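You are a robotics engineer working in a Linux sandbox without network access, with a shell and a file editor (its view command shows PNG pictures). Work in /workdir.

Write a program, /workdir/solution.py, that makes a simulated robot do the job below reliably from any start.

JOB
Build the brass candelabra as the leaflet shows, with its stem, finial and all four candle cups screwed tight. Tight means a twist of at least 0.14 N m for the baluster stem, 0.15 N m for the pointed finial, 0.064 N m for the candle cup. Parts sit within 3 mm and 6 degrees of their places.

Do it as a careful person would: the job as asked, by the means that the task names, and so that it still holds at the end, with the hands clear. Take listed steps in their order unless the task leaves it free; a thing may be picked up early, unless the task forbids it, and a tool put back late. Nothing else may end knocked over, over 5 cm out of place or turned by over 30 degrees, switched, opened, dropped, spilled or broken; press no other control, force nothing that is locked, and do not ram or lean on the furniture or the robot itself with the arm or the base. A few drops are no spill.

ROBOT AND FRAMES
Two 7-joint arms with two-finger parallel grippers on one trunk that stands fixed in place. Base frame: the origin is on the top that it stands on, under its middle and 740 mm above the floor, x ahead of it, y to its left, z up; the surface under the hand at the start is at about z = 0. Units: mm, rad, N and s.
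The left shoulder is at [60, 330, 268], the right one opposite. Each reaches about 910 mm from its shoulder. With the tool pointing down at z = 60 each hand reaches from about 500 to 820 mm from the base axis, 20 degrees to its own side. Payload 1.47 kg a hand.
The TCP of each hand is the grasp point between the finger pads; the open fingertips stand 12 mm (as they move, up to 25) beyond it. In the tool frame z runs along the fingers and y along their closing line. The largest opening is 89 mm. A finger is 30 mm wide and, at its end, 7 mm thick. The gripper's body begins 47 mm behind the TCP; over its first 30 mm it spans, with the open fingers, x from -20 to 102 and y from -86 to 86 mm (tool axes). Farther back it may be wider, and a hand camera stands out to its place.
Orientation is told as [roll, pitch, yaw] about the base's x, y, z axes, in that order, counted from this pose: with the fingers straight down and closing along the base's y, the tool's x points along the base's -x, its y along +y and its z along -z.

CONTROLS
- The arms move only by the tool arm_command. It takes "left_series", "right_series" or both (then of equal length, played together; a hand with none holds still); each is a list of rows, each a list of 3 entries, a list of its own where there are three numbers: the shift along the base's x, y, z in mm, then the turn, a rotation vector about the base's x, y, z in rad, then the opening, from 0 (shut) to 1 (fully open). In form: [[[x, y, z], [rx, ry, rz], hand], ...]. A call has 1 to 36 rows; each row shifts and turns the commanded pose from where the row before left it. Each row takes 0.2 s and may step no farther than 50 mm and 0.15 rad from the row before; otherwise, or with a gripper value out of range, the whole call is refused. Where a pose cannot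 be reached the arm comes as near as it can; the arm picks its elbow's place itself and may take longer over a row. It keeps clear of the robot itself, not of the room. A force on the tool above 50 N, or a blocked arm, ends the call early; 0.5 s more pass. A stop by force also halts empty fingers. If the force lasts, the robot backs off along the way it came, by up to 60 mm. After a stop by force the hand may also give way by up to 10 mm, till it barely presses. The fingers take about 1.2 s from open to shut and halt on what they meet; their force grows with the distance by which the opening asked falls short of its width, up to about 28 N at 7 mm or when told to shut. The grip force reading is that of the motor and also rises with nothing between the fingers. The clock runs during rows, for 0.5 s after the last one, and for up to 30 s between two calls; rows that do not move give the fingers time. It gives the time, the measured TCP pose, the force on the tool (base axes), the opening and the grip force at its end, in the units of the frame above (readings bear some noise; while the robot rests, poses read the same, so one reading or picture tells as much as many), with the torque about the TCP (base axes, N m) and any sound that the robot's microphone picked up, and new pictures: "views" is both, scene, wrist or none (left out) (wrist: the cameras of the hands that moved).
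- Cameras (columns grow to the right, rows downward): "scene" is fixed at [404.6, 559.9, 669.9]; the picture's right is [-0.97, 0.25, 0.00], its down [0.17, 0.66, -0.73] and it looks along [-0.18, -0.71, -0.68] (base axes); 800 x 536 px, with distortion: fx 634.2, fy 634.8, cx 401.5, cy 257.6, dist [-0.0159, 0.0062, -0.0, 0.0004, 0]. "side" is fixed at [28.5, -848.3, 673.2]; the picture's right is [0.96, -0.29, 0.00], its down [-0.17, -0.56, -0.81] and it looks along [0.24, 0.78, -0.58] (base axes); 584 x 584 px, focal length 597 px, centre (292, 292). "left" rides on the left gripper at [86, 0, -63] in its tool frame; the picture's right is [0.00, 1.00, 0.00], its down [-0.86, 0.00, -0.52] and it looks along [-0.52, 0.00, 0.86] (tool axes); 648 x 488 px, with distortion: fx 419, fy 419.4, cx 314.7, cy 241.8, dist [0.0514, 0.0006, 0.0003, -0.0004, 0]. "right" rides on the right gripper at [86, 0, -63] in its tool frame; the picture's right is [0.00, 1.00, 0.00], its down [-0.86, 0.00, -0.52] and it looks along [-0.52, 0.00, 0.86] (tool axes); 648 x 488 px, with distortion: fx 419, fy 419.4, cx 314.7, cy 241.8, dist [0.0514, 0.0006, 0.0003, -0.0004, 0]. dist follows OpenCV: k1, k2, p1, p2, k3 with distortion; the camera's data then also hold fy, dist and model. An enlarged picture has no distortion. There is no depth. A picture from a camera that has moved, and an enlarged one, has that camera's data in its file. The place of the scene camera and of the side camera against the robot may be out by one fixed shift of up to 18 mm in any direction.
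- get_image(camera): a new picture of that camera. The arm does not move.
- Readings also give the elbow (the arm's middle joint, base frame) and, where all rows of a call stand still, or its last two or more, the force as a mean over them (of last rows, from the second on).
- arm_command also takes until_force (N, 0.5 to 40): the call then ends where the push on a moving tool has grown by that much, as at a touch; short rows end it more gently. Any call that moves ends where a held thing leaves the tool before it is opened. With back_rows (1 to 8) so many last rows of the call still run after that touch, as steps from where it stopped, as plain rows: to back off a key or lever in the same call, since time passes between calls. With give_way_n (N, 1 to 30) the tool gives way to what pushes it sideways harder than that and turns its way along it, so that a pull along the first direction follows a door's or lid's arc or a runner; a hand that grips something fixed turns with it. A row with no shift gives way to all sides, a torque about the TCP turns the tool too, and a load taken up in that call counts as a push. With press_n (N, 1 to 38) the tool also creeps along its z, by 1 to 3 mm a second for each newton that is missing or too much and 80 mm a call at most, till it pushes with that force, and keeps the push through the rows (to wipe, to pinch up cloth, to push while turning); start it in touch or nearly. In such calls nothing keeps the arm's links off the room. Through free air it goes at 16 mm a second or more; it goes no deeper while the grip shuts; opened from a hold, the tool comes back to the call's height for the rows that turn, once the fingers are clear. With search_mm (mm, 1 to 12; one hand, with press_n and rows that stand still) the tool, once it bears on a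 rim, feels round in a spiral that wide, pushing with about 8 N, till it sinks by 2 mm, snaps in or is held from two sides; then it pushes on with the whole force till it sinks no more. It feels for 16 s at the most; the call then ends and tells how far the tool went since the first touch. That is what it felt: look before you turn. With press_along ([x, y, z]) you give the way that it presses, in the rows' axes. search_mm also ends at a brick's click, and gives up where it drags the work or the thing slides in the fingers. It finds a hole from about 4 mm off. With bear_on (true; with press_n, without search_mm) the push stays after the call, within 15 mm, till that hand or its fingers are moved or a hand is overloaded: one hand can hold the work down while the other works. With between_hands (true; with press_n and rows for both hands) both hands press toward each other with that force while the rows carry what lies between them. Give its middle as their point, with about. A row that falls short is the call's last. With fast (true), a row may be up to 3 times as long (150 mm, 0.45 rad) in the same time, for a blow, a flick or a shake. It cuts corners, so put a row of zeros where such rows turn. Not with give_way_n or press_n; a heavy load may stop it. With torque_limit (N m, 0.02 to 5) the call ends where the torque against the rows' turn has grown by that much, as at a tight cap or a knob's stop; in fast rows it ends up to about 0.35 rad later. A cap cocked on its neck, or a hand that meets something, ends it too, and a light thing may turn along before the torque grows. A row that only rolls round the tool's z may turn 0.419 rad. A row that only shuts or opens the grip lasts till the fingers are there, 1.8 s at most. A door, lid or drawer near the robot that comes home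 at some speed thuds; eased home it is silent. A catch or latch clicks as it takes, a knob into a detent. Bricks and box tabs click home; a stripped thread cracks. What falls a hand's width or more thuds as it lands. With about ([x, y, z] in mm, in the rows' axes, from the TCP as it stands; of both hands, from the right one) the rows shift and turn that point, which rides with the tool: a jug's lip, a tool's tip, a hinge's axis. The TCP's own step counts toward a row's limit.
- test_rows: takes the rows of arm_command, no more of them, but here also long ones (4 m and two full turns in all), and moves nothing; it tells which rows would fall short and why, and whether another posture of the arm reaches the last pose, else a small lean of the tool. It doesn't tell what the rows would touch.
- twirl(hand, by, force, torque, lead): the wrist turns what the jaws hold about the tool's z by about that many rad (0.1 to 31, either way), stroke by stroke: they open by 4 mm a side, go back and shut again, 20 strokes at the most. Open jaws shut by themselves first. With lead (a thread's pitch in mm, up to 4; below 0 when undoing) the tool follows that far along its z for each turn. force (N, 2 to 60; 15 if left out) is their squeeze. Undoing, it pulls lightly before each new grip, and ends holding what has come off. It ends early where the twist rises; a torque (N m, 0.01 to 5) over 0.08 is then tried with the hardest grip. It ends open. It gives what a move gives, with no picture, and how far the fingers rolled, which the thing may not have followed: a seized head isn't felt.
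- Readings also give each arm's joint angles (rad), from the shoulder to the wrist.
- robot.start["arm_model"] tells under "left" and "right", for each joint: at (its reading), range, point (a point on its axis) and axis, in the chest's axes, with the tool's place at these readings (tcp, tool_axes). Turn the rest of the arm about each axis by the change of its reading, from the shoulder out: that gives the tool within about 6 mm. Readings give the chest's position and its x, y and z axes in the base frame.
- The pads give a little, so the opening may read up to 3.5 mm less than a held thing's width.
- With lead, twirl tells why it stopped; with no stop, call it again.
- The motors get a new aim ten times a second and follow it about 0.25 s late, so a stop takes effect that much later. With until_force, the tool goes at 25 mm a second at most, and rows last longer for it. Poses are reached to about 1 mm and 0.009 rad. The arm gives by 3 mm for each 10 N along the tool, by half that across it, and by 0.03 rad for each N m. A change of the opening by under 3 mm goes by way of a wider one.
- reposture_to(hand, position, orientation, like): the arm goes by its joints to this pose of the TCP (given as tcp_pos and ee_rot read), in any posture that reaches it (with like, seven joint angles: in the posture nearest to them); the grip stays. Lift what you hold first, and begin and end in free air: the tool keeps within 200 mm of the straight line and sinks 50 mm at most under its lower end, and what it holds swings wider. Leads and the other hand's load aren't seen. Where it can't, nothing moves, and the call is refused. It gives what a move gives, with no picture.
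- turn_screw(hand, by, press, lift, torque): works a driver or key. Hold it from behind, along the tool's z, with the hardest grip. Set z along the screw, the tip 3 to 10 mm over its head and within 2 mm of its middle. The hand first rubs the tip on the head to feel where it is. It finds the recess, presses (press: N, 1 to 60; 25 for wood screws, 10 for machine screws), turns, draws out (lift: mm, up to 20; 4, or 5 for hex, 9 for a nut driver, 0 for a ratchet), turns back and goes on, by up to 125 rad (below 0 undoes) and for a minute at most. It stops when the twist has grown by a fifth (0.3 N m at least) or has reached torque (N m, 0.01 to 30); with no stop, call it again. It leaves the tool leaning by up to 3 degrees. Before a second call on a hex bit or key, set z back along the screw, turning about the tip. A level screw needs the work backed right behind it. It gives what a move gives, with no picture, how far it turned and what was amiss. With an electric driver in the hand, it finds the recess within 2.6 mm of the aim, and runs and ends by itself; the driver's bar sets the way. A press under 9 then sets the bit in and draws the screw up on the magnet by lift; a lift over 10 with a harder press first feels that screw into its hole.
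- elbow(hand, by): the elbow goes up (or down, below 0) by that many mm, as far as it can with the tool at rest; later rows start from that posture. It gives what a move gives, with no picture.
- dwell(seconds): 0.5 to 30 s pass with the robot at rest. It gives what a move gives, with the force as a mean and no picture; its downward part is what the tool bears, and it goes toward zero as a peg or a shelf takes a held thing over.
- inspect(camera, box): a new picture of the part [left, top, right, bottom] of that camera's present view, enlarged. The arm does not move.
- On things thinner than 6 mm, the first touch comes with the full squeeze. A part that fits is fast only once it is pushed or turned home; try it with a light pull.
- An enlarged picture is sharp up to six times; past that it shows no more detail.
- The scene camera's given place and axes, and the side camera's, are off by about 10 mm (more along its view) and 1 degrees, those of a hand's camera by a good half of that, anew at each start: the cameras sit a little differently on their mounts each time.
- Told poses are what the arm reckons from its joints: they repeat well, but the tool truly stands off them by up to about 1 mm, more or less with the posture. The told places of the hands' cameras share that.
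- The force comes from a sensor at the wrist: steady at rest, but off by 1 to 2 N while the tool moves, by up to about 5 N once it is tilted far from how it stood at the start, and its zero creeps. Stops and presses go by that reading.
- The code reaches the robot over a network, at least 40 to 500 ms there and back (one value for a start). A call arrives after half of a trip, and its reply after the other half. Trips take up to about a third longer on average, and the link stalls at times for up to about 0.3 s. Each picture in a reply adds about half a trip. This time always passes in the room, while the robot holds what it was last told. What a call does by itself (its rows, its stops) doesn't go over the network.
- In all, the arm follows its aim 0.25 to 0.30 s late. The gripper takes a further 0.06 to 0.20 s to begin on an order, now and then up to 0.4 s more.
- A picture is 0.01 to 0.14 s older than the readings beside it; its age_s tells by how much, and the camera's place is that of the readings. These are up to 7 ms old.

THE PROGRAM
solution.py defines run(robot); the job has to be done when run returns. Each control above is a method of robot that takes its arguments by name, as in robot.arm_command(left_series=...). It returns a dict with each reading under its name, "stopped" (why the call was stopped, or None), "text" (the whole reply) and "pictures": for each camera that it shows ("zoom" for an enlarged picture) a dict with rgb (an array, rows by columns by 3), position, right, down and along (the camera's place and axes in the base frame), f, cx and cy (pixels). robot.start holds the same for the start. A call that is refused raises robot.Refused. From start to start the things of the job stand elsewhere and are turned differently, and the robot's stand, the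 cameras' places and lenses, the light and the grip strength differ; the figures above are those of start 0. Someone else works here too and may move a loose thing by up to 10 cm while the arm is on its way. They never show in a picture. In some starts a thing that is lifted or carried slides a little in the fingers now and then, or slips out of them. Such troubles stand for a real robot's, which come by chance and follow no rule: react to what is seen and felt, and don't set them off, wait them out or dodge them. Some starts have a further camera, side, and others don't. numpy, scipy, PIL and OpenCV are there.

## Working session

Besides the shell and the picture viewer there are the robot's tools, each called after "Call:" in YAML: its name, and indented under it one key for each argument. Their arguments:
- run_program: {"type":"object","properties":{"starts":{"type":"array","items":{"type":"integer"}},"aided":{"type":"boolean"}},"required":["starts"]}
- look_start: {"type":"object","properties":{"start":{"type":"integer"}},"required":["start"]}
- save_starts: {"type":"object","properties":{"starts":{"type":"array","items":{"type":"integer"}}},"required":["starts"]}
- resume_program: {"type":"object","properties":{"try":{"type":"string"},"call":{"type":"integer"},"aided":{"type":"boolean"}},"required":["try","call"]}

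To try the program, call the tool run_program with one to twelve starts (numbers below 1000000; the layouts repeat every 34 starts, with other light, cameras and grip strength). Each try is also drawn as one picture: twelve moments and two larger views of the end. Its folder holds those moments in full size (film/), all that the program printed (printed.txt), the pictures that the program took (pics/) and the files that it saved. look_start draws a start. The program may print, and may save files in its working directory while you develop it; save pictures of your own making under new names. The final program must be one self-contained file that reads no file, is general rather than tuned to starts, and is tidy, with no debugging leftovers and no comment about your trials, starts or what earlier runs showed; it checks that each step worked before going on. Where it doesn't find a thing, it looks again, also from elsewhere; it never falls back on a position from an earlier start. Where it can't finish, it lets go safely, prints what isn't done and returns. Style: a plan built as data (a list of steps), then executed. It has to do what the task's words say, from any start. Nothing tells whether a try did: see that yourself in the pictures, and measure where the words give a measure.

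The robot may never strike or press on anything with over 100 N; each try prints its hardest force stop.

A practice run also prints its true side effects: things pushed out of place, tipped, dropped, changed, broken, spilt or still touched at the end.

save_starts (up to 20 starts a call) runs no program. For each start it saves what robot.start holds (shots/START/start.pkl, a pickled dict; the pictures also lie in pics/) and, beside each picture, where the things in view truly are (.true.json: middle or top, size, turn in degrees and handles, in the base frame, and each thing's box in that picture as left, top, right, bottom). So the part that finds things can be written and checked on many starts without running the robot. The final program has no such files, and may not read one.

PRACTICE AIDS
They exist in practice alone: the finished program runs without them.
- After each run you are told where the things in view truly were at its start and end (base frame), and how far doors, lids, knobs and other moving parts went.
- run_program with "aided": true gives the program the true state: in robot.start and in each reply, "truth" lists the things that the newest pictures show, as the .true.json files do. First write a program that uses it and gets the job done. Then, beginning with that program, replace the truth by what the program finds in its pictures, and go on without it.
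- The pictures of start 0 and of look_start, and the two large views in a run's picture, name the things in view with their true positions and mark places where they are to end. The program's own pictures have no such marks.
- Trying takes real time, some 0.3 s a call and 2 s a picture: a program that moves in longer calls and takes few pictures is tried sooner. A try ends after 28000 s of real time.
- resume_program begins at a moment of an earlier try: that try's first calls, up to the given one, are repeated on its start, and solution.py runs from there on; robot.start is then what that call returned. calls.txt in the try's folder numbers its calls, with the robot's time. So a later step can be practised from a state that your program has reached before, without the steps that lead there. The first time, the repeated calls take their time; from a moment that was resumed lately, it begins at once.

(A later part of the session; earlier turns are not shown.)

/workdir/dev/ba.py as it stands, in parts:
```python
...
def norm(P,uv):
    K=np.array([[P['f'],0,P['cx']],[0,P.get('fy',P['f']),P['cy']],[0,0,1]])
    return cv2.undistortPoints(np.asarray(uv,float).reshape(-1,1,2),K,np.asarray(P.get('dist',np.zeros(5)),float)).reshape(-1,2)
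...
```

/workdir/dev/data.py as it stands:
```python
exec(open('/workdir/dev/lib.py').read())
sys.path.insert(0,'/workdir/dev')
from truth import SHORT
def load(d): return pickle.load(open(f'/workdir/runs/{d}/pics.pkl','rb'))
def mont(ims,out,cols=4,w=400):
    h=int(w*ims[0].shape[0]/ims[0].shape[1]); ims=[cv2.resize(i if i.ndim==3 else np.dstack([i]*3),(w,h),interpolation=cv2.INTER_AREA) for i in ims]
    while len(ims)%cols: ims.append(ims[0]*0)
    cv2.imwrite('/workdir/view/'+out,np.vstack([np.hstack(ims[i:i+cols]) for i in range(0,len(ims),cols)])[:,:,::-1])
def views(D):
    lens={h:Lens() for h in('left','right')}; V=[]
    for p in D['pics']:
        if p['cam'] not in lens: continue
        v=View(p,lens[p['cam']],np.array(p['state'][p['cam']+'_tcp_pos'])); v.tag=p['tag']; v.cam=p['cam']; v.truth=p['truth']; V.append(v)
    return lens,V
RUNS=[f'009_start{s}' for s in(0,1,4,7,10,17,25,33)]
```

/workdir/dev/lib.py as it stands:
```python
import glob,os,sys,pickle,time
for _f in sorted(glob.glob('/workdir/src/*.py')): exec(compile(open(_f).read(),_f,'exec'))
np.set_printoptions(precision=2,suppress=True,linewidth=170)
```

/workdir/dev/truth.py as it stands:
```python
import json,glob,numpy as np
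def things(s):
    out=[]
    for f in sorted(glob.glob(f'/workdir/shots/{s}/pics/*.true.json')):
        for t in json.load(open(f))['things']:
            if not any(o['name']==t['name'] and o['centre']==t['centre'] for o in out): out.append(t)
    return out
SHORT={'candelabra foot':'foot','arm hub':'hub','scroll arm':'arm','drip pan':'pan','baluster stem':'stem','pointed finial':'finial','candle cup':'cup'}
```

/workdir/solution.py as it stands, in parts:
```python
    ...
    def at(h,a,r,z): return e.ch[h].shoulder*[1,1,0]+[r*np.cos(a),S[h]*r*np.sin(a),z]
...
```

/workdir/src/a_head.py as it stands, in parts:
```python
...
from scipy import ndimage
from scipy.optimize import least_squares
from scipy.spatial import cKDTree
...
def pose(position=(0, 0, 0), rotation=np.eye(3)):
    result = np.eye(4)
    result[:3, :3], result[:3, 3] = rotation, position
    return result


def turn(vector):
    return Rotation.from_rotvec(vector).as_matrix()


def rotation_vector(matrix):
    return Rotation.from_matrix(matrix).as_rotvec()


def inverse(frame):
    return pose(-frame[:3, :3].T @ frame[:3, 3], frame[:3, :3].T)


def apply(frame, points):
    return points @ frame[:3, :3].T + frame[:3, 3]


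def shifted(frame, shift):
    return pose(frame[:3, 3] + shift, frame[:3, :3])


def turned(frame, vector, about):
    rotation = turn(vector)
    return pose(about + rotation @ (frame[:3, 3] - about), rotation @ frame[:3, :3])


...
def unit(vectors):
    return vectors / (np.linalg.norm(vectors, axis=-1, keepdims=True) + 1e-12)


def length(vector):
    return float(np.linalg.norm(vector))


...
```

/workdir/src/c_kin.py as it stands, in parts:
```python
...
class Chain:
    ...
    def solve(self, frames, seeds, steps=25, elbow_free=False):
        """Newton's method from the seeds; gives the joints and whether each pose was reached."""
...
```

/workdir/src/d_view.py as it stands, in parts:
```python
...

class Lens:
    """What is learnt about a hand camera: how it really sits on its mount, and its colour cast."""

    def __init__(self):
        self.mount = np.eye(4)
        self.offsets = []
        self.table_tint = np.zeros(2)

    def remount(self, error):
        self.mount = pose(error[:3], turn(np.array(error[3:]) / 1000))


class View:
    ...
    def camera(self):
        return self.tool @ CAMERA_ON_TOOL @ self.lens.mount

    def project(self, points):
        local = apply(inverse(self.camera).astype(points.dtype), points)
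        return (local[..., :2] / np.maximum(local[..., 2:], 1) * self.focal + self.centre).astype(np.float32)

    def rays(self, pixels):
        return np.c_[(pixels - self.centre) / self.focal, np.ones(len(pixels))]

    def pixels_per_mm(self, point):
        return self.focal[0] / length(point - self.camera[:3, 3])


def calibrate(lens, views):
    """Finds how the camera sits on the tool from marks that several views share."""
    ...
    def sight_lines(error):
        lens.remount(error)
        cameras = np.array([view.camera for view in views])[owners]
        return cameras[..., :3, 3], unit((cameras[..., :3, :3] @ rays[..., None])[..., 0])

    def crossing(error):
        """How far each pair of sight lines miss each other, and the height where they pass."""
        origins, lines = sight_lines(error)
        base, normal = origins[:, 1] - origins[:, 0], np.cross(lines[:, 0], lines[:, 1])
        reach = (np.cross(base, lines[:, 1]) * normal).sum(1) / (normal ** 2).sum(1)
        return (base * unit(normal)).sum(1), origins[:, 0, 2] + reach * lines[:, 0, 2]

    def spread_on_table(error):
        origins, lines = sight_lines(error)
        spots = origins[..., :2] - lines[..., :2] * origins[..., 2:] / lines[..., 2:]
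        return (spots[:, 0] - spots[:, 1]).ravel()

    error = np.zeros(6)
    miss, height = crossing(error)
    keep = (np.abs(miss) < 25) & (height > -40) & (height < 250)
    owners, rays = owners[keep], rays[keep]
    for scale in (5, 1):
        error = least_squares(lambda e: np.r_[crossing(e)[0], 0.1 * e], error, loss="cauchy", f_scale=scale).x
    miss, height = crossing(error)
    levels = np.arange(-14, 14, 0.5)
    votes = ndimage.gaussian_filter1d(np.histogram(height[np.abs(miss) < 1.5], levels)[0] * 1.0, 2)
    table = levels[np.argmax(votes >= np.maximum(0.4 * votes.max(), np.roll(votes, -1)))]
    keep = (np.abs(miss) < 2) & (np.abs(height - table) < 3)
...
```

View /workdir/view/a.png

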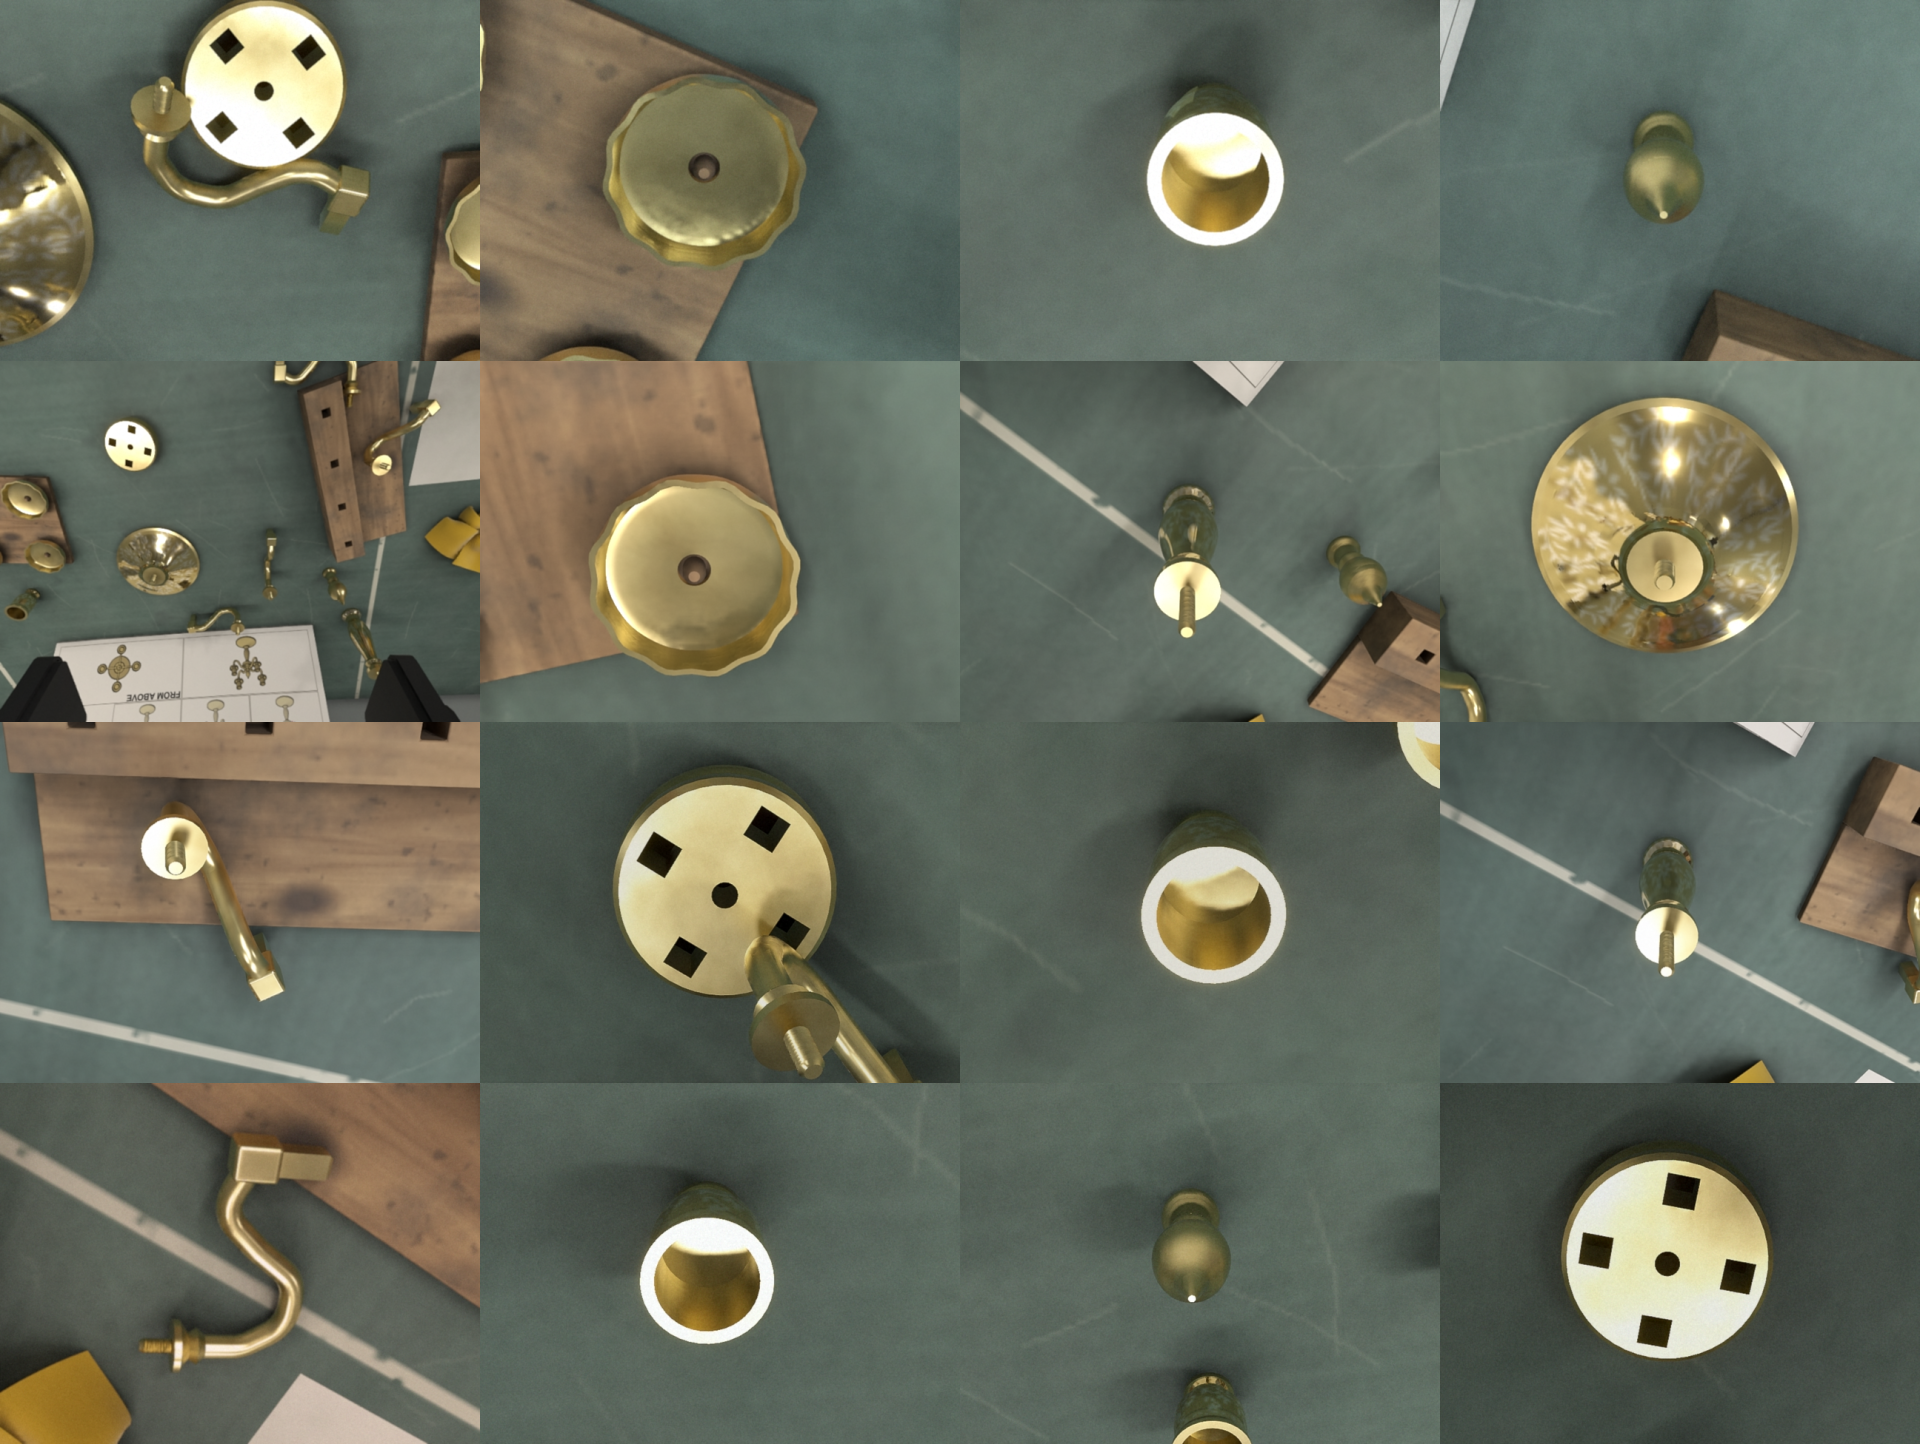

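```bash
cd /workdir; cat > src/b_shapes.py <<'E'

# ---------------------------------------------------------------- shapes of the parts

def resample(corners, step):
    """The polyline through the corners, with points at most `step` apart."""
    corners = np.array(corners, float)
    pieces = [np.linspace(a, b, int(np.ceil(length(b - a) / step)), endpoint=False) for a, b in itertools.pairwise(corners)]
    return np.concatenate(pieces + [corners[-1:]])


def lathed(profile, at=(0, 0, 0), square=False):
    """Rings round a vertical axis, from (radius, height) corners listed with the metal on their left."""
    profile = resample(profile, 1.6)
    count = 24 if square else 8 * int(np.clip(profile[:, 0].max() / 2.2, 4, 22))
    around = np.arange(count) * 2 * np.pi / count
    ring = np.c_[np.cos(around), np.sin(around), np.zeros(count)]
    if square:
        ring /= np.abs(ring).max(1, keepdims=True)
    return np.maximum(profile[:, :1, None], 0.01) * ring + profile[:, 1:, None] * Z + at


def bent_tube(path, radius):
    """Rings along a smooth curve through (x, z) corners."""
    curve = CubicSpline(np.r_[0, np.cumsum(np.linalg.norm(np.diff(path, axis=0), axis=1))], np.insert(path, 1, 0, 1))
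    along = np.arange(0, curve.x[-1], 1.5)
    across = np.cross(Y, unit(curve(along, 1)))[:, None]
    around = np.arange(24)[:, None] * 2 * np.pi / 24
    return curve(along)[:, None] + radius * (np.cos(around) * across + np.sin(around) * Y)


class Shape:
    """A surface made of stacks of rings: its facets and the edges between them."""

    def __init__(self, *stacks):
        centres, normals, edges = [], [], []
        for rings in stacks:
            onward = np.roll(rings, -1, 1)
            normal = unit(np.cross(onward[:-1] - rings[1:], onward[1:] - rings[:-1]))
            centres.append((rings[:-1] + rings[1:] + onward[:-1] + onward[1:]).reshape(-1, 3) / 4)
            normals.append(normal.reshape(-1, 3))
            for start, end, *sides in ((rings[1:-1], onward[1:-1], normal[:-1], normal[1:]),
                                       (rings[:-1], rings[1:], normal, np.roll(normal, 1, 1))):
                edges.append(np.stack([(start + end) / 2, end - start, *sides], 2).reshape(-1, 4, 3))
        self.points, self.normals = np.concatenate(centres), np.concatenate(normals)
        self.edges = np.concatenate(edges)
        self.sharp = (self.edges[:, 2] * self.edges[:, 3]).sum(1) < 0.75
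        low, high = self.points.min(0), self.points.max(0)
        self.middle, self.height, self.span = (low + high) / 2, high[2], length(high - low)
        spaced = np.unique((self.points // 4).astype(int), axis=0, return_index=True)[1]
        self.skin, self.skin_normals = self.points[spaced], self.normals[spaced]


HOLE_CIRCLE, ARM_REACH = 19.0, 72.0
QUARTERS = [turn(Z * k * np.pi / 2) for k in range(4)]
SHAPES = {
    "foot": Shape(lathed([(56, 0), (58, 0), (58, 3), (55, 4.5), (45, 9), (35, 14.5), (25, 21), (19, 26.5), (16, 31),
                          (15, 34), (4, 34), (4, 47), (3, 48), (0, 48)])),
    "stem": Shape(lathed([(0, 0), (15, 0), (15, 4.3), (10, 10.5), (10, 16), (11.5, 22.5), (13.5, 29), (14.5, 35), (15, 42),
                          (14.5, 48), (13.5, 55), (12, 62), (10.5, 70), (9, 78), (8, 86.5), (10.5, 90), (11.2, 92),
                          (8.5, 97), (9, 99), (13, 102.5), (13, 106), (3, 106), (3, 133.5), (2, 135), (0, 135)])),
    "hub": Shape(lathed([(3.3, 2), (3.3, 0), (26, 0), (27.5, 1.5), (27.5, 16.5), (26, 18), (3.3, 18), (3.3, 16)]),
                 *(lathed([(5, 18), (4.3, 18), (4.3, 0), (5, 0)], HOLE_CIRCLE * quarter @ X, square=True)
                   for quarter in QUARTERS)),
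    "finial": Shape(lathed([(0, 0), (10, 0), (10, 3.5), (7, 7), (6.7, 18), (7.5, 21), (6, 26), (10, 33), (11.5, 38),
                            (11.5, 44), (10, 50), (5, 56), (1.2, 68), (0, 68)])),
    "arm": Shape(lathed([(0, 0), (3, 0), (4.1, 1.8), (4.1, 17), (6, 17), (6, 32), (0, 32)], square=True),
                 bent_tube([(6, 27.5), (13, 29), (32.5, 19), (41, 9), (46, 5.3), (52, 3.8), (58, 4.4), (64, 8), (69, 14.5),
                            (72, 21.5), (72, 34)], 4.5),
                 lathed([(4.5, 34), (7, 37), (4.5, 40), (10, 43.5), (10, 46.3), (3, 46.3), (3, 57), (2, 58.3), (0, 58.3)],
                        ARM_REACH * X)),
    "pan": Shape(lathed([(3.3, 1), (3.3, 0), (21, 0), (23.5, 8), (23.5, 10), (22, 10), (20, 2), (3.3, 2), (3.3, 1)])),
    "cup": Shape(lathed([(0, 0), (10, 0), (10, 3), (7.5, 6.5), (8, 9), (9.5, 12), (13, 16), (13.5, 22), (13.5, 30),
                         (13.2, 36), (13.9, 39), (13.9, 41.5), (11, 41.5), (11, 20), (0, 20)])),
}

E
sed -i 's/^from scipy.optimize/from scipy.interpolate import CubicSpline\nfrom scipy.optimize/' src/a_head.py
python - <<'E'
import re
s=open('/workdir/src/d_view.py').read()
s=s.replace('''    def rays(self''','''    def sample(self, image, points):
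        pixels = self.project(points)
        return cv2.remap(image, pixels.reshape(len(points), -1, 2), None, cv2.INTER_LINEAR).reshape(*points.shape[:-1], -1)

    def sees(self, points):
        pixels = self.project(points)
        return ((pixels > 4) & (pixels < self.size - 5)).all(-1)

    def hues(self):
        """Redness and yellowness of every pixel, relative to the table's."""
        logs = np.log(cv2.GaussianBlur(self.rgb.astype(np.float32), (0, 0), 0.8) + 6)
        return logs[..., :2] - logs[..., 1:] - np.float32(self.lens.table_tint)

    def brass(self):
        """How much each pixel looks like brass, glare included (0 to 1)."""
        red, yellow = self.hues().transpose(2, 0, 1)
        return np.maximum(ramp(yellow - 0.55 * np.maximum(red, 0), 0.03, 0.14), ramp(self.rgb[..., 0], 235, 250))

    def rays(self''')
s=s.replace('''class Lens:''','''def ramp(values, low, high):
    return np.clip((np.float32(values) - low) / (high - low), 0, 1)


class Lens:''')
s=s[:s.index('    miss, height = crossing(error)\n    levels')]+"    lens.remount(error)\n    return error\n\n"
s+='''
def learn_table_tint(lens, views):
    """The commonest hue in the views is the table's."""
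    hues = np.concatenate([view.hues()[::6, ::6].reshape(-1, 2) for view in views])
    greenish = hues[hues[:, 0] < np.quantile(hues[:, 0], 0.5)]
    lens.table_tint = lens.table_tint + np.median(greenish, 0)

'''
open('/workdir/src/d_view.py','w').write(s)
E
cat > src/e_fit.py <<'E'

# ---------------------------------------------------------------- fitting a shape to the edges in pictures

def visible_edges(shape, frame, view, screens=np.zeros((0, 3))):
    """Points on the edges that the view shows, the direction across each, and which of them are outlines."""
    eye = apply(inverse(frame), view.camera[:3, 3])
    middle, along, left, right = shape.edges.transpose(1, 0, 2)
    sight = unit(eye - middle)
    facing = np.c_[(left * sight).sum(1), (right * sight).sum(1)]
    outline = facing[:, 0] * facing[:, 1] < 0
    shown = outline | (shape.sharp & (facing > 0).all(1))
    middle, along, sight, outward = middle[shown], along[shown], sight[shown], (left + right)[shown]
    across = np.where(shape.sharp[shown, None], np.cross(along, sight), outward - sight * (outward * sight).sum(1)[:, None])
    across = unit(across) * np.where((across * outward).sum(1) < 0, -1, 1)[:, None]
    points = apply(frame, middle)

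    cell = 1.6 * view.pixels_per_mm(frame[:3, 3])
    everything = np.concatenate([points, apply(frame, shape.points - 1.7 * shape.normals), screens])
    cells = np.clip(view.project(everything), 0, view.size) // cell @ [1, view.size[0] // cell + 1]
    cells, depth = cells.astype(int), np.linalg.norm(everything - view.camera[:3, 3], axis=1)
    nearest, count = np.full(cells.max() + 1, np.inf), len(points)
    np.minimum.at(nearest, cells[count:], depth[count:])
    keep = np.flatnonzero((depth[:count] < nearest[cells[:count]] + 4) & view.sees(points))
    keep = keep[np.unique((middle[keep] // 1.5).astype(int), axis=0, return_index=True)[1]]
    return points[keep], across[keep] @ frame[:3, :3].T, outline[shown][keep]


def edge_marks(view, image, points, across, outline, reach):
    """The strongest changes met across each edge point: how far off they are (mm), and how strong (0 to 1)."""
    step = max(1 / view.pixels_per_mm(points[0]), reach / 30)
    offsets = np.arange(-int(reach / step) - 4, int(reach / step) + 5) * step
    sideways = np.cross(across, unit(points - view.camera[:3, 3]))
    lines = points[:, None] + offsets[:, None] * across[:, None]
    profile = np.mean([view.sample(image, lines + shift * sideways[:, None]) for shift in (-0.5, -0.17, 0.17, 0.5)], 0)
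    slope = np.linalg.norm(ndimage.gaussian_filter1d(profile[..., :3], 1.0, axis=1, order=1), axis=2)
    drop = np.roll(profile[..., 3], 3, 1) - np.roll(profile[..., 3], -3, 1)
    drop = np.where(outline[:, None], np.maximum(drop, 0), np.maximum(np.abs(drop), 0.25))
    before, after = np.roll(slope, 1, 1), np.roll(slope, -1, 1)
    strength = (slope > before) * (slope >= after) * slope ** 2 / (slope ** 2 + 0.012 ** 2) * (0.15 + 0.85 * drop)
    strength[:, :3] = strength[:, -3:] = 0
    place = offsets + step * (after - before) / (2 * np.maximum(2 * slope - before - after, 1e-9))
    best = np.argsort(-strength, axis=1)[:, :4]
    return np.take_along_axis(place, best, 1), np.take_along_axis(strength, best, 1)


def edge_image(view):
    return np.dstack([np.sqrt(view.rgb / np.float32(255)), view.brass()])


def fit(shape, frame, views, slack, axes=np.eye(3), reach=(5, 2, 1), play=0.3, screens=np.zeros((0, 3))):
    """Moves a shape onto its edges in the views; gives its pose and the share of its edges that were found.

    slack: how far it may shift along (mm) and turn about (degrees) the axes; play: how far a view may be off (mm).
    """
    images = [edge_image(view) for view in views]
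    stiffness = 1 / np.r_[slack[:3], np.radians(slack[3:]), np.full(2 * len(views), play)] ** 2
    moved, support = np.zeros(len(stiffness)), 0.0
    for width in reach:
        centre, rows, marks = apply(frame, shape.middle), [], []
        for k, (view, image) in enumerate(zip(views, images)):
            points, across, outline = visible_edges(shape, frame, view, screens)
            if len(points) > 10:
                row = np.zeros((len(points), len(stiffness)))
                row[:, :6] = np.c_[across @ axes, np.cross(points - centre, across) @ axes]
                row[:, 6 + 2 * k:8 + 2 * k] = across @ view.camera[:3, :2]
                rows.append(row)
                marks.append(edge_marks(view, image, points, across, outline, width + play))
        if not rows:
            return frame, 0.0
        rows, (places, strengths) = np.concatenate(rows), np.concatenate(marks, 1)
        change = np.r_[np.zeros(6), moved[6:]]
        moved[6:] = 0
        for blur in np.geomspace(width / 2, max(width / 5, play * 0.7), 12):
            pull = strengths * np.exp(-0.5 * ((places - (rows @ change)[:, None]) / blur) ** 2)
            weight = pull / (pull.sum(1, keepdims=True) + 0.3) / (3 * blur) ** 2
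            normal = rows.T @ (rows * weight.sum(1, keepdims=True)) + np.diag(stiffness)
            change = np.linalg.solve(normal, rows.T @ (weight * places).sum(1) - stiffness * moved)
        moved += change
        frame = shifted(turned(frame, axes @ change[3:6], centre), axes @ change[:3])
        support = float(pull.max(1).mean())
    return frame, support

E
cat >> dev/data.py <<'E'
def true_frame(t):
    k=SHORT[t['name']]; c=np.array(t['centre']); R=turn(Z*np.radians(t['yaw']))
    if k=='arm': return k,pose(c-R@[38,0,28],R)
    return k,pose([*c[:2],t['foot_top_z'][0]],R)
def draw(v,items,scale=1,color=(255,0,0)):
    im=cv2.resize(v.rgb,None,fx=scale,fy=scale,interpolation=cv2.INTER_CUBIC)
    for k,F in items:
        p,a,o=visible_edges(SHAPES[k] if isinstance(k,str) else k,F,v)
        if not len(p): continue
        for uv,oo in zip((v.project(p)+.5)*scale-.5,o): cv2.circle(im,tuple((uv*8).round().astype(int).tolist()),8,color if oo else (0,128,255),-1,cv2.LINE_AA,3)
    return im
def prep(d):
    D=load(d); lens,V=views(D); f=f'/workdir/runs/{d}/cal.pkl'
    C=pickle.load(open(f,'rb')) if os.path.exists(f) else {}
    for h in lens:
        W=[v for v in V if v.cam==h and v.tag=='survey']; learn_table_tint(lens[h],W)
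        if h not in C: C[h]=calibrate(lens[h],W)
        lens[h].remount(C[h])
    pickle.dump(C,open(f,'wb'))
    from truth import things
    T=things(int(d.split('start')[1])%34)
    G=[]
    for v in V:
        if v.tag=='survey': continue
        if not G or G[-1][0].tag!=v.tag or len(G[-1])==4: G.append([])
        G[-1].append(v)
    G=[(min([t for t in T if t['name']==g[0].tag],key=lambda t:length((t['centre']-g[0].tool[:3,3])[:2])),g) for g in G]
    return lens,V,T,G,C
E
python - <<'E'
exec(open('/workdir/dev/data.py').read())
ims=[]
for d in RUNS:
    lens,V,T,G,C=prep(d); print(d,C,[lens[h].table_tint for h in lens])
    for t,g in G:
        if t['tilt']>3: continue
        k,F=true_frame(t); t0=time.time()
        F2,s=fit(SHAPES[k],F,g,(10,10,10,3,3,10),reach=(8,5,2,1),play=1); F2,s=fit(SHAPES[k],F2,g,(10,10,10,1,1,10),reach=(2,1))
        print('  ',g[0].cam,k,F2[:3,3]-F[:3,3],np.degrees(rotation_vector(F2[:3,:3]@F[:3,:3].T)),round(s,2),round(time.time()-t0,2))
        if d in RUNS[1:3]: ims.append(draw(g[0],[(k,F2)]))
mont(ims[:12],'a.png',4,480)
E
```

```text
009_start0 {'left': array([ 0.96, -8.23, 13.05,  6.84, 11.27, -2.99]), 'right': array([-5.52,  5.52,  1.42, -1.2 ,  5.12,  7.11])} [array([-0.13,  0.05]), array([-0.12,  0.1 ])]
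   left foot [  0.17  -0.48 -13.02] [-0.05 -0.02 -0.27] 0.56 0.28
   left stem [  0.4    0.68 -15.03] [-0.03 -0.12  0.67] 0.31 0.22
   left finial [  1.16  -0.32 -14.27] [ 0.1  -0.45  0.52] 0.34 0.17
   right hub [-0.62 -0.43 12.16] [-0.3   0.19 -0.2 ] 0.33 0.28
   right cup [-0.2  -0.42  9.61] [ 0.   -0.11  3.55] 0.22 0.18
009_start1 {'left': array([ 2.85,  1.04, -0.65,  2.58, -2.09, -2.67]), 'right': array([ 1.49,  4.46,  3.57, -2.45, -5.83,  1.23])} [array([-0.09,  0.1 ]), array([-0.16,  0.06])]
   left pan [-1.54  1.53  6.14] [ 0.72 -2.76 -0.12] 0.27 0.23
   left arm [-0.37 -0.32  0.91] [ 0.07 -0.09 -0.11] 0.37 0.2
   right foot [0.33 0.19 5.88] [-0.03 -0.05 -0.19] 0.56 0.27
   right hub [ 0.9  -0.43  7.74] [-0.33  0.35 -0.38] 0.29 0.28
   right stem [ 0.86 -0.12  3.38] [ 0.01 -0.12  2.16] 0.26 0.21
   right finial [ 0.33 -0.94  3.52] [-0.32 -0.2  -1.19] 0.31 0.17
009_start4 {'left': array([ 1.62,  0.02, -2.27,  7.26,  7.87, -0.51]), 'right': array([  3.57,  12.12, -13.84,   7.38,  -4.1 ,  -3.48])} [array([-0.12,  0.09]), array([-0.09,  0.14])]
   left foot [ 0.36  0.29 18.19] [ 0.11 -0.04 -0.09] 0.54 0.31
   left stem [ 0.3   0.22 16.09] [ 0.01 -0.04  2.98] 0.3 0.24
   left finial [-0.45  0.27 16.38] [ 0.08 -0.05 -0.27] 0.32 0.18
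   left pan [ 0.38  0.81 18.83] [ 0.58 -2.8   0.98] 0.18 0.25
   right hub [-0.46  0.34 15.59] [ 0.19  0.16 -0.18] 0.26 0.33
   right cup [ 0.47  0.28 13.38] [ 0.15 -0.21  2.28] 0.18 0.24
009_start7 {'left': array([-1.8 , -0.89,  3.22, -4.16, -3.92, -2.39]), 'right': array([ 3.49, -8.48,  1.57,  0.97,  0.53, -2.77])} [array([-0.09,  0.12]), array([-0.09,  0.12])]
   left stem [-0.33  0.21 -7.11] [-0.03  0.09  1.13] 0.27 0.21
   left cup [-0.77  0.21 -5.  ] [0.16 0.07 2.89] 0.21 0.19
   right foot [ -0.24  -0.35 -13.77] [ 0.04  0.03 -0.14] 0.57 0.28
   right hub [ -0.37   0.6  -12.26] [ 0.09 -0.18 -0.03] 0.25 0.28
   right arm [ -0.77  -0.26 -15.33] [ 0.33 -0.17  0.53] 0.3 0.2
009_start10 {'left': array([  2.43,   9.59, -29.35,  -3.05,   5.22,  -4.81]), 'right': array([ -1.87, -15.28,  13.6 ,   6.24,  15.96,  -2.68])} [array([-0.08,  0.12]), array([-0.12,  0.11])]
   left hub [ 0.08  0.42 32.95] [0.21 0.22 0.5 ] 0.23 0.3
   left stem [ 0.12  0.51 29.73] [ 0.02 -0.04 -0.57] 0.26 0.23
   left finial [ 0.34 -0.9  -0.92] [-0.73 -0.36  0.15] 0.11 0.16
   left cup [-0.16  0.56 31.97] [ 0.08 -0.23  4.18] 0.22 0.2
   left arm [ 0.44 -0.19 30.09] [ 0.26 -0.31  0.35] 0.33 0.2
   right pan [ -0.35  -0.49 -17.67] [-1.09 -1.07  1.41] 0.2 0.23
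009_start17 {'left': array([-0.95, -1.45,  4.52,  1.13, 10.13, -2.47]), 'right': array([ -4.31,  27.58, -48.73, -14.22,  -5.49, -10.3 ])} [array([-0.18,  0.05]), array([-0.13,  0.08])]
   left foot [-0.06  0.62 -4.35] [-0.01 -0.   -0.85] 0.54 0.32
   left finial [ 0.23  0.94 -5.83] [ 0.02 -0.1   0.75] 0.33 0.19
   left pan [-0.42  0.   -1.98] [ 0.09 -3.56 -2.46] 0.25 0.26
   right hub [-0.01  0.32 33.89] [ 0.05  0.97 -0.49] 0.11 0.32
   right stem [-3.78 -0.72 12.59] [-2.09  5.37 -1.77] 0.09 0.23
   right cup [-3.55 -0.81 32.82] [-1.1   6.41 -1.45] 0.08 0.25
   right arm [-2.97 -3.16 30.87] [ 0.27 -0.27 -0.23] 0.08 0.24
009_start25 {'left': array([-11.42,  -2.65,   7.21,   7.24,   0.  ,  -0.2 ]), 'right': array([  0.9 ,  35.02, -46.44,  -3.2 ,  -9.86,  -6.34])} [array([-0.17,  0.05]), array([-0.09,  0.09])]
   left foot [ 0.34 -0.03 -1.99] [-0.1  -0.07  0.19] 0.55 0.31
   left arm [-0.22 -0.49 -3.33] [ 0.07 -0.09  0.16] 0.31 0.23
   right hub [ 0.34 -0.94 -6.92] [-0.03  0.54  4.63] 0.03 0.3
   right stem [  4.21   3.75 -14.96] [ 1.78 -1.89 -1.07] 0.07 0.22
   right finial [-2.91  1.98 -0.23] [ 0.53 -0.39  0.47] 0.02 0.17
   right pan [ 5.72 -5.18 13.59] [ 0.69  1.   -0.34] 0.04 0.23
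009_start33 {'left': array([ 0.74,  4.7 , -2.66, 10.91,  1.59, -1.98]), 'right': array([-1.17,  1.45, -5.54, -0.75,  2.98,  6.61])} [array([-0.07,  0.11]), array([-0.13,  0.1 ])]
   left foot [ 0.19  0.39 11.36] [-0.08 -0.07  0.16] 0.52 0.31
   left stem [ 0.12 -0.06 10.19] [-0.03 -0.06  0.94] 0.23 0.22
   right hub [-0.1  -0.07  0.86] [-0.07  0.26 -0.14] 0.38 0.3
   right finial [ 0.6   0.31 -3.51] [ 0.07 -0.19 -1.29] 0.31 0.18
   right cup [ 0.13  0.45 -1.86] [-0.19 -0.    2.27] 0.2 0.21
   right arm [-0.49 -0.23 -3.86] [ 0.38 -0.34 -0.43] 0.36 0.21
```

View /workdir/view/a.png

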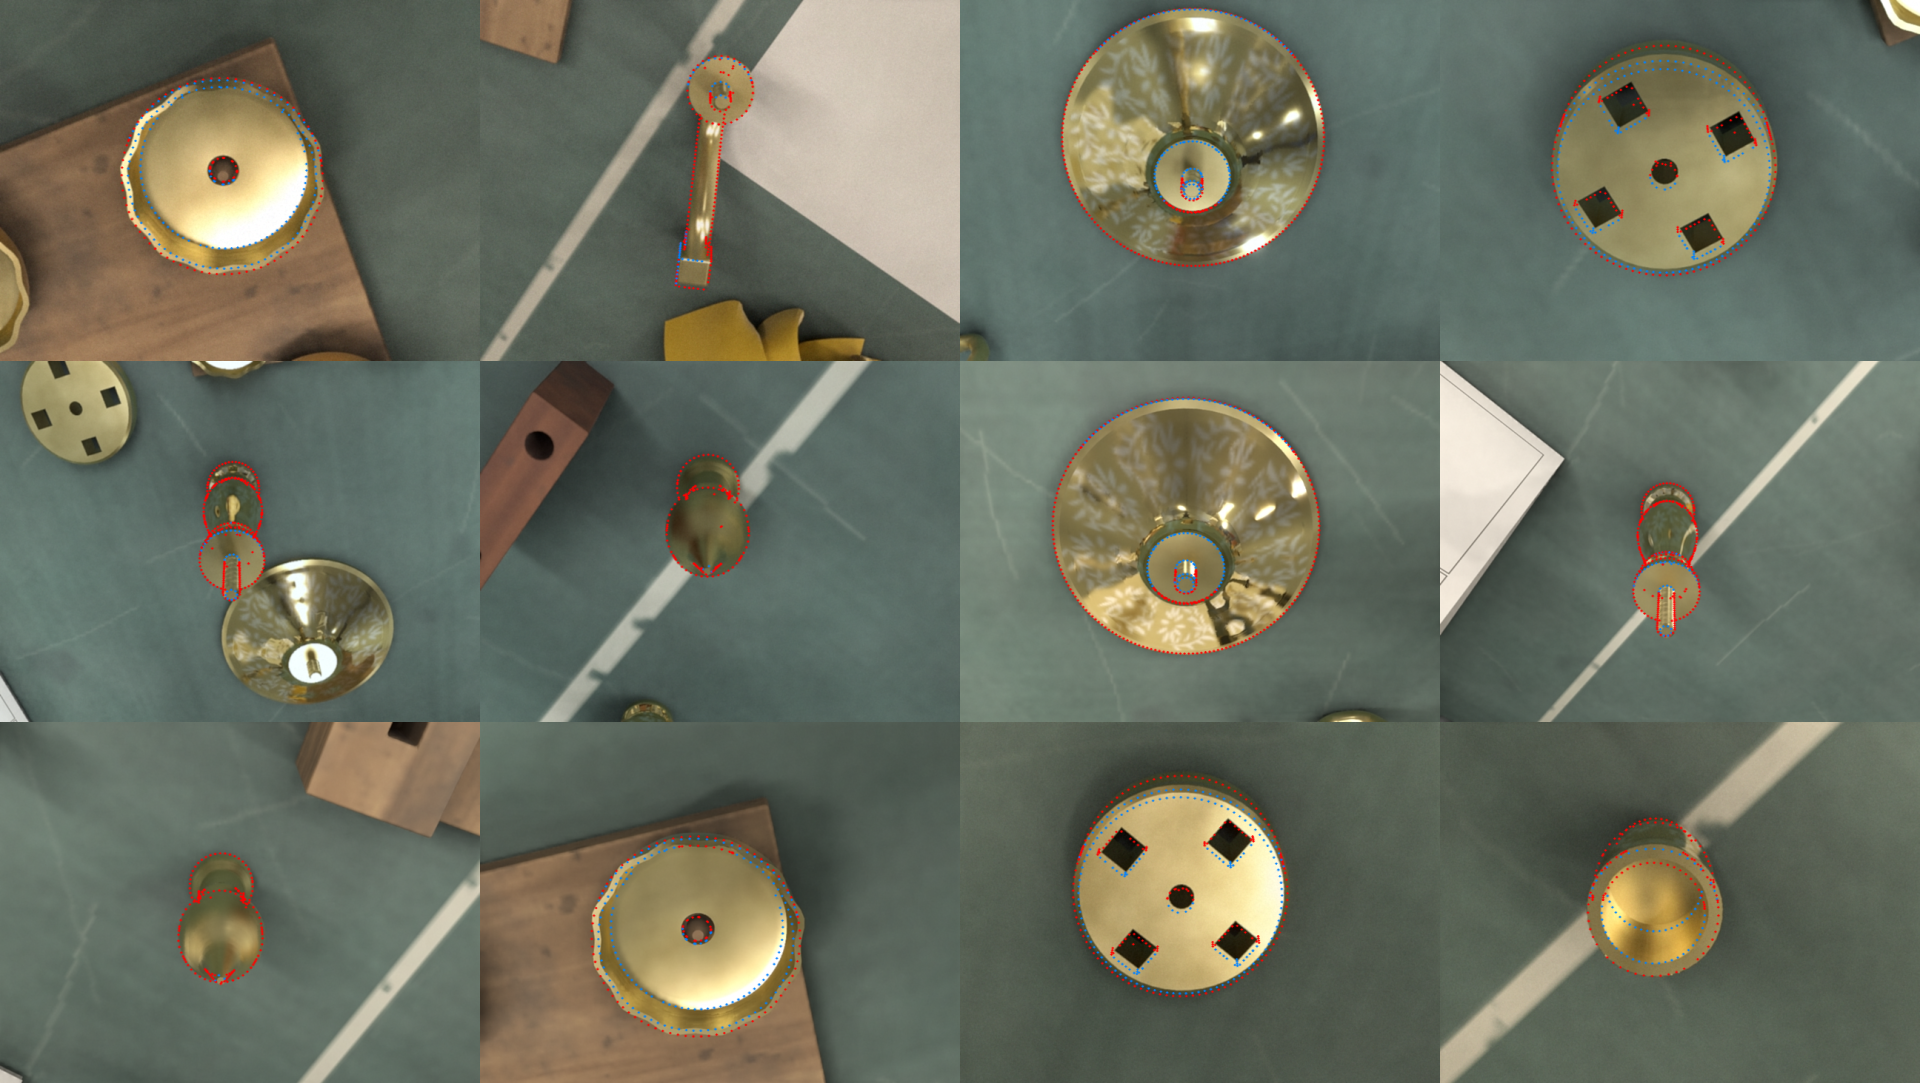

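```bash
cd /workdir; python - <<'E'
exec(open('/workdir/dev/data.py').read())
ims=[]
for d in RUNS[:2]:
    lens,V,T,G,C=prep(d)
    for h in lens:
        m=np.mean([np.sqrt(v.rgb/255.) for v in V if v.cam==h and v.tag=='survey'],0)
        ims.append(np.uint8(np.clip(m*400,0,255))[290:])
P=pickle.load(open('/workdir/runs/004_start3/pics.pkl','rb'))
for i in (21,23): ims.append(np.uint8(np.clip(np.sqrt(P[i]['rgb']/255.)*400,0,255))[230:428])
mont(ims,'a.png',2,960)
E
```

```text
(no output)
```

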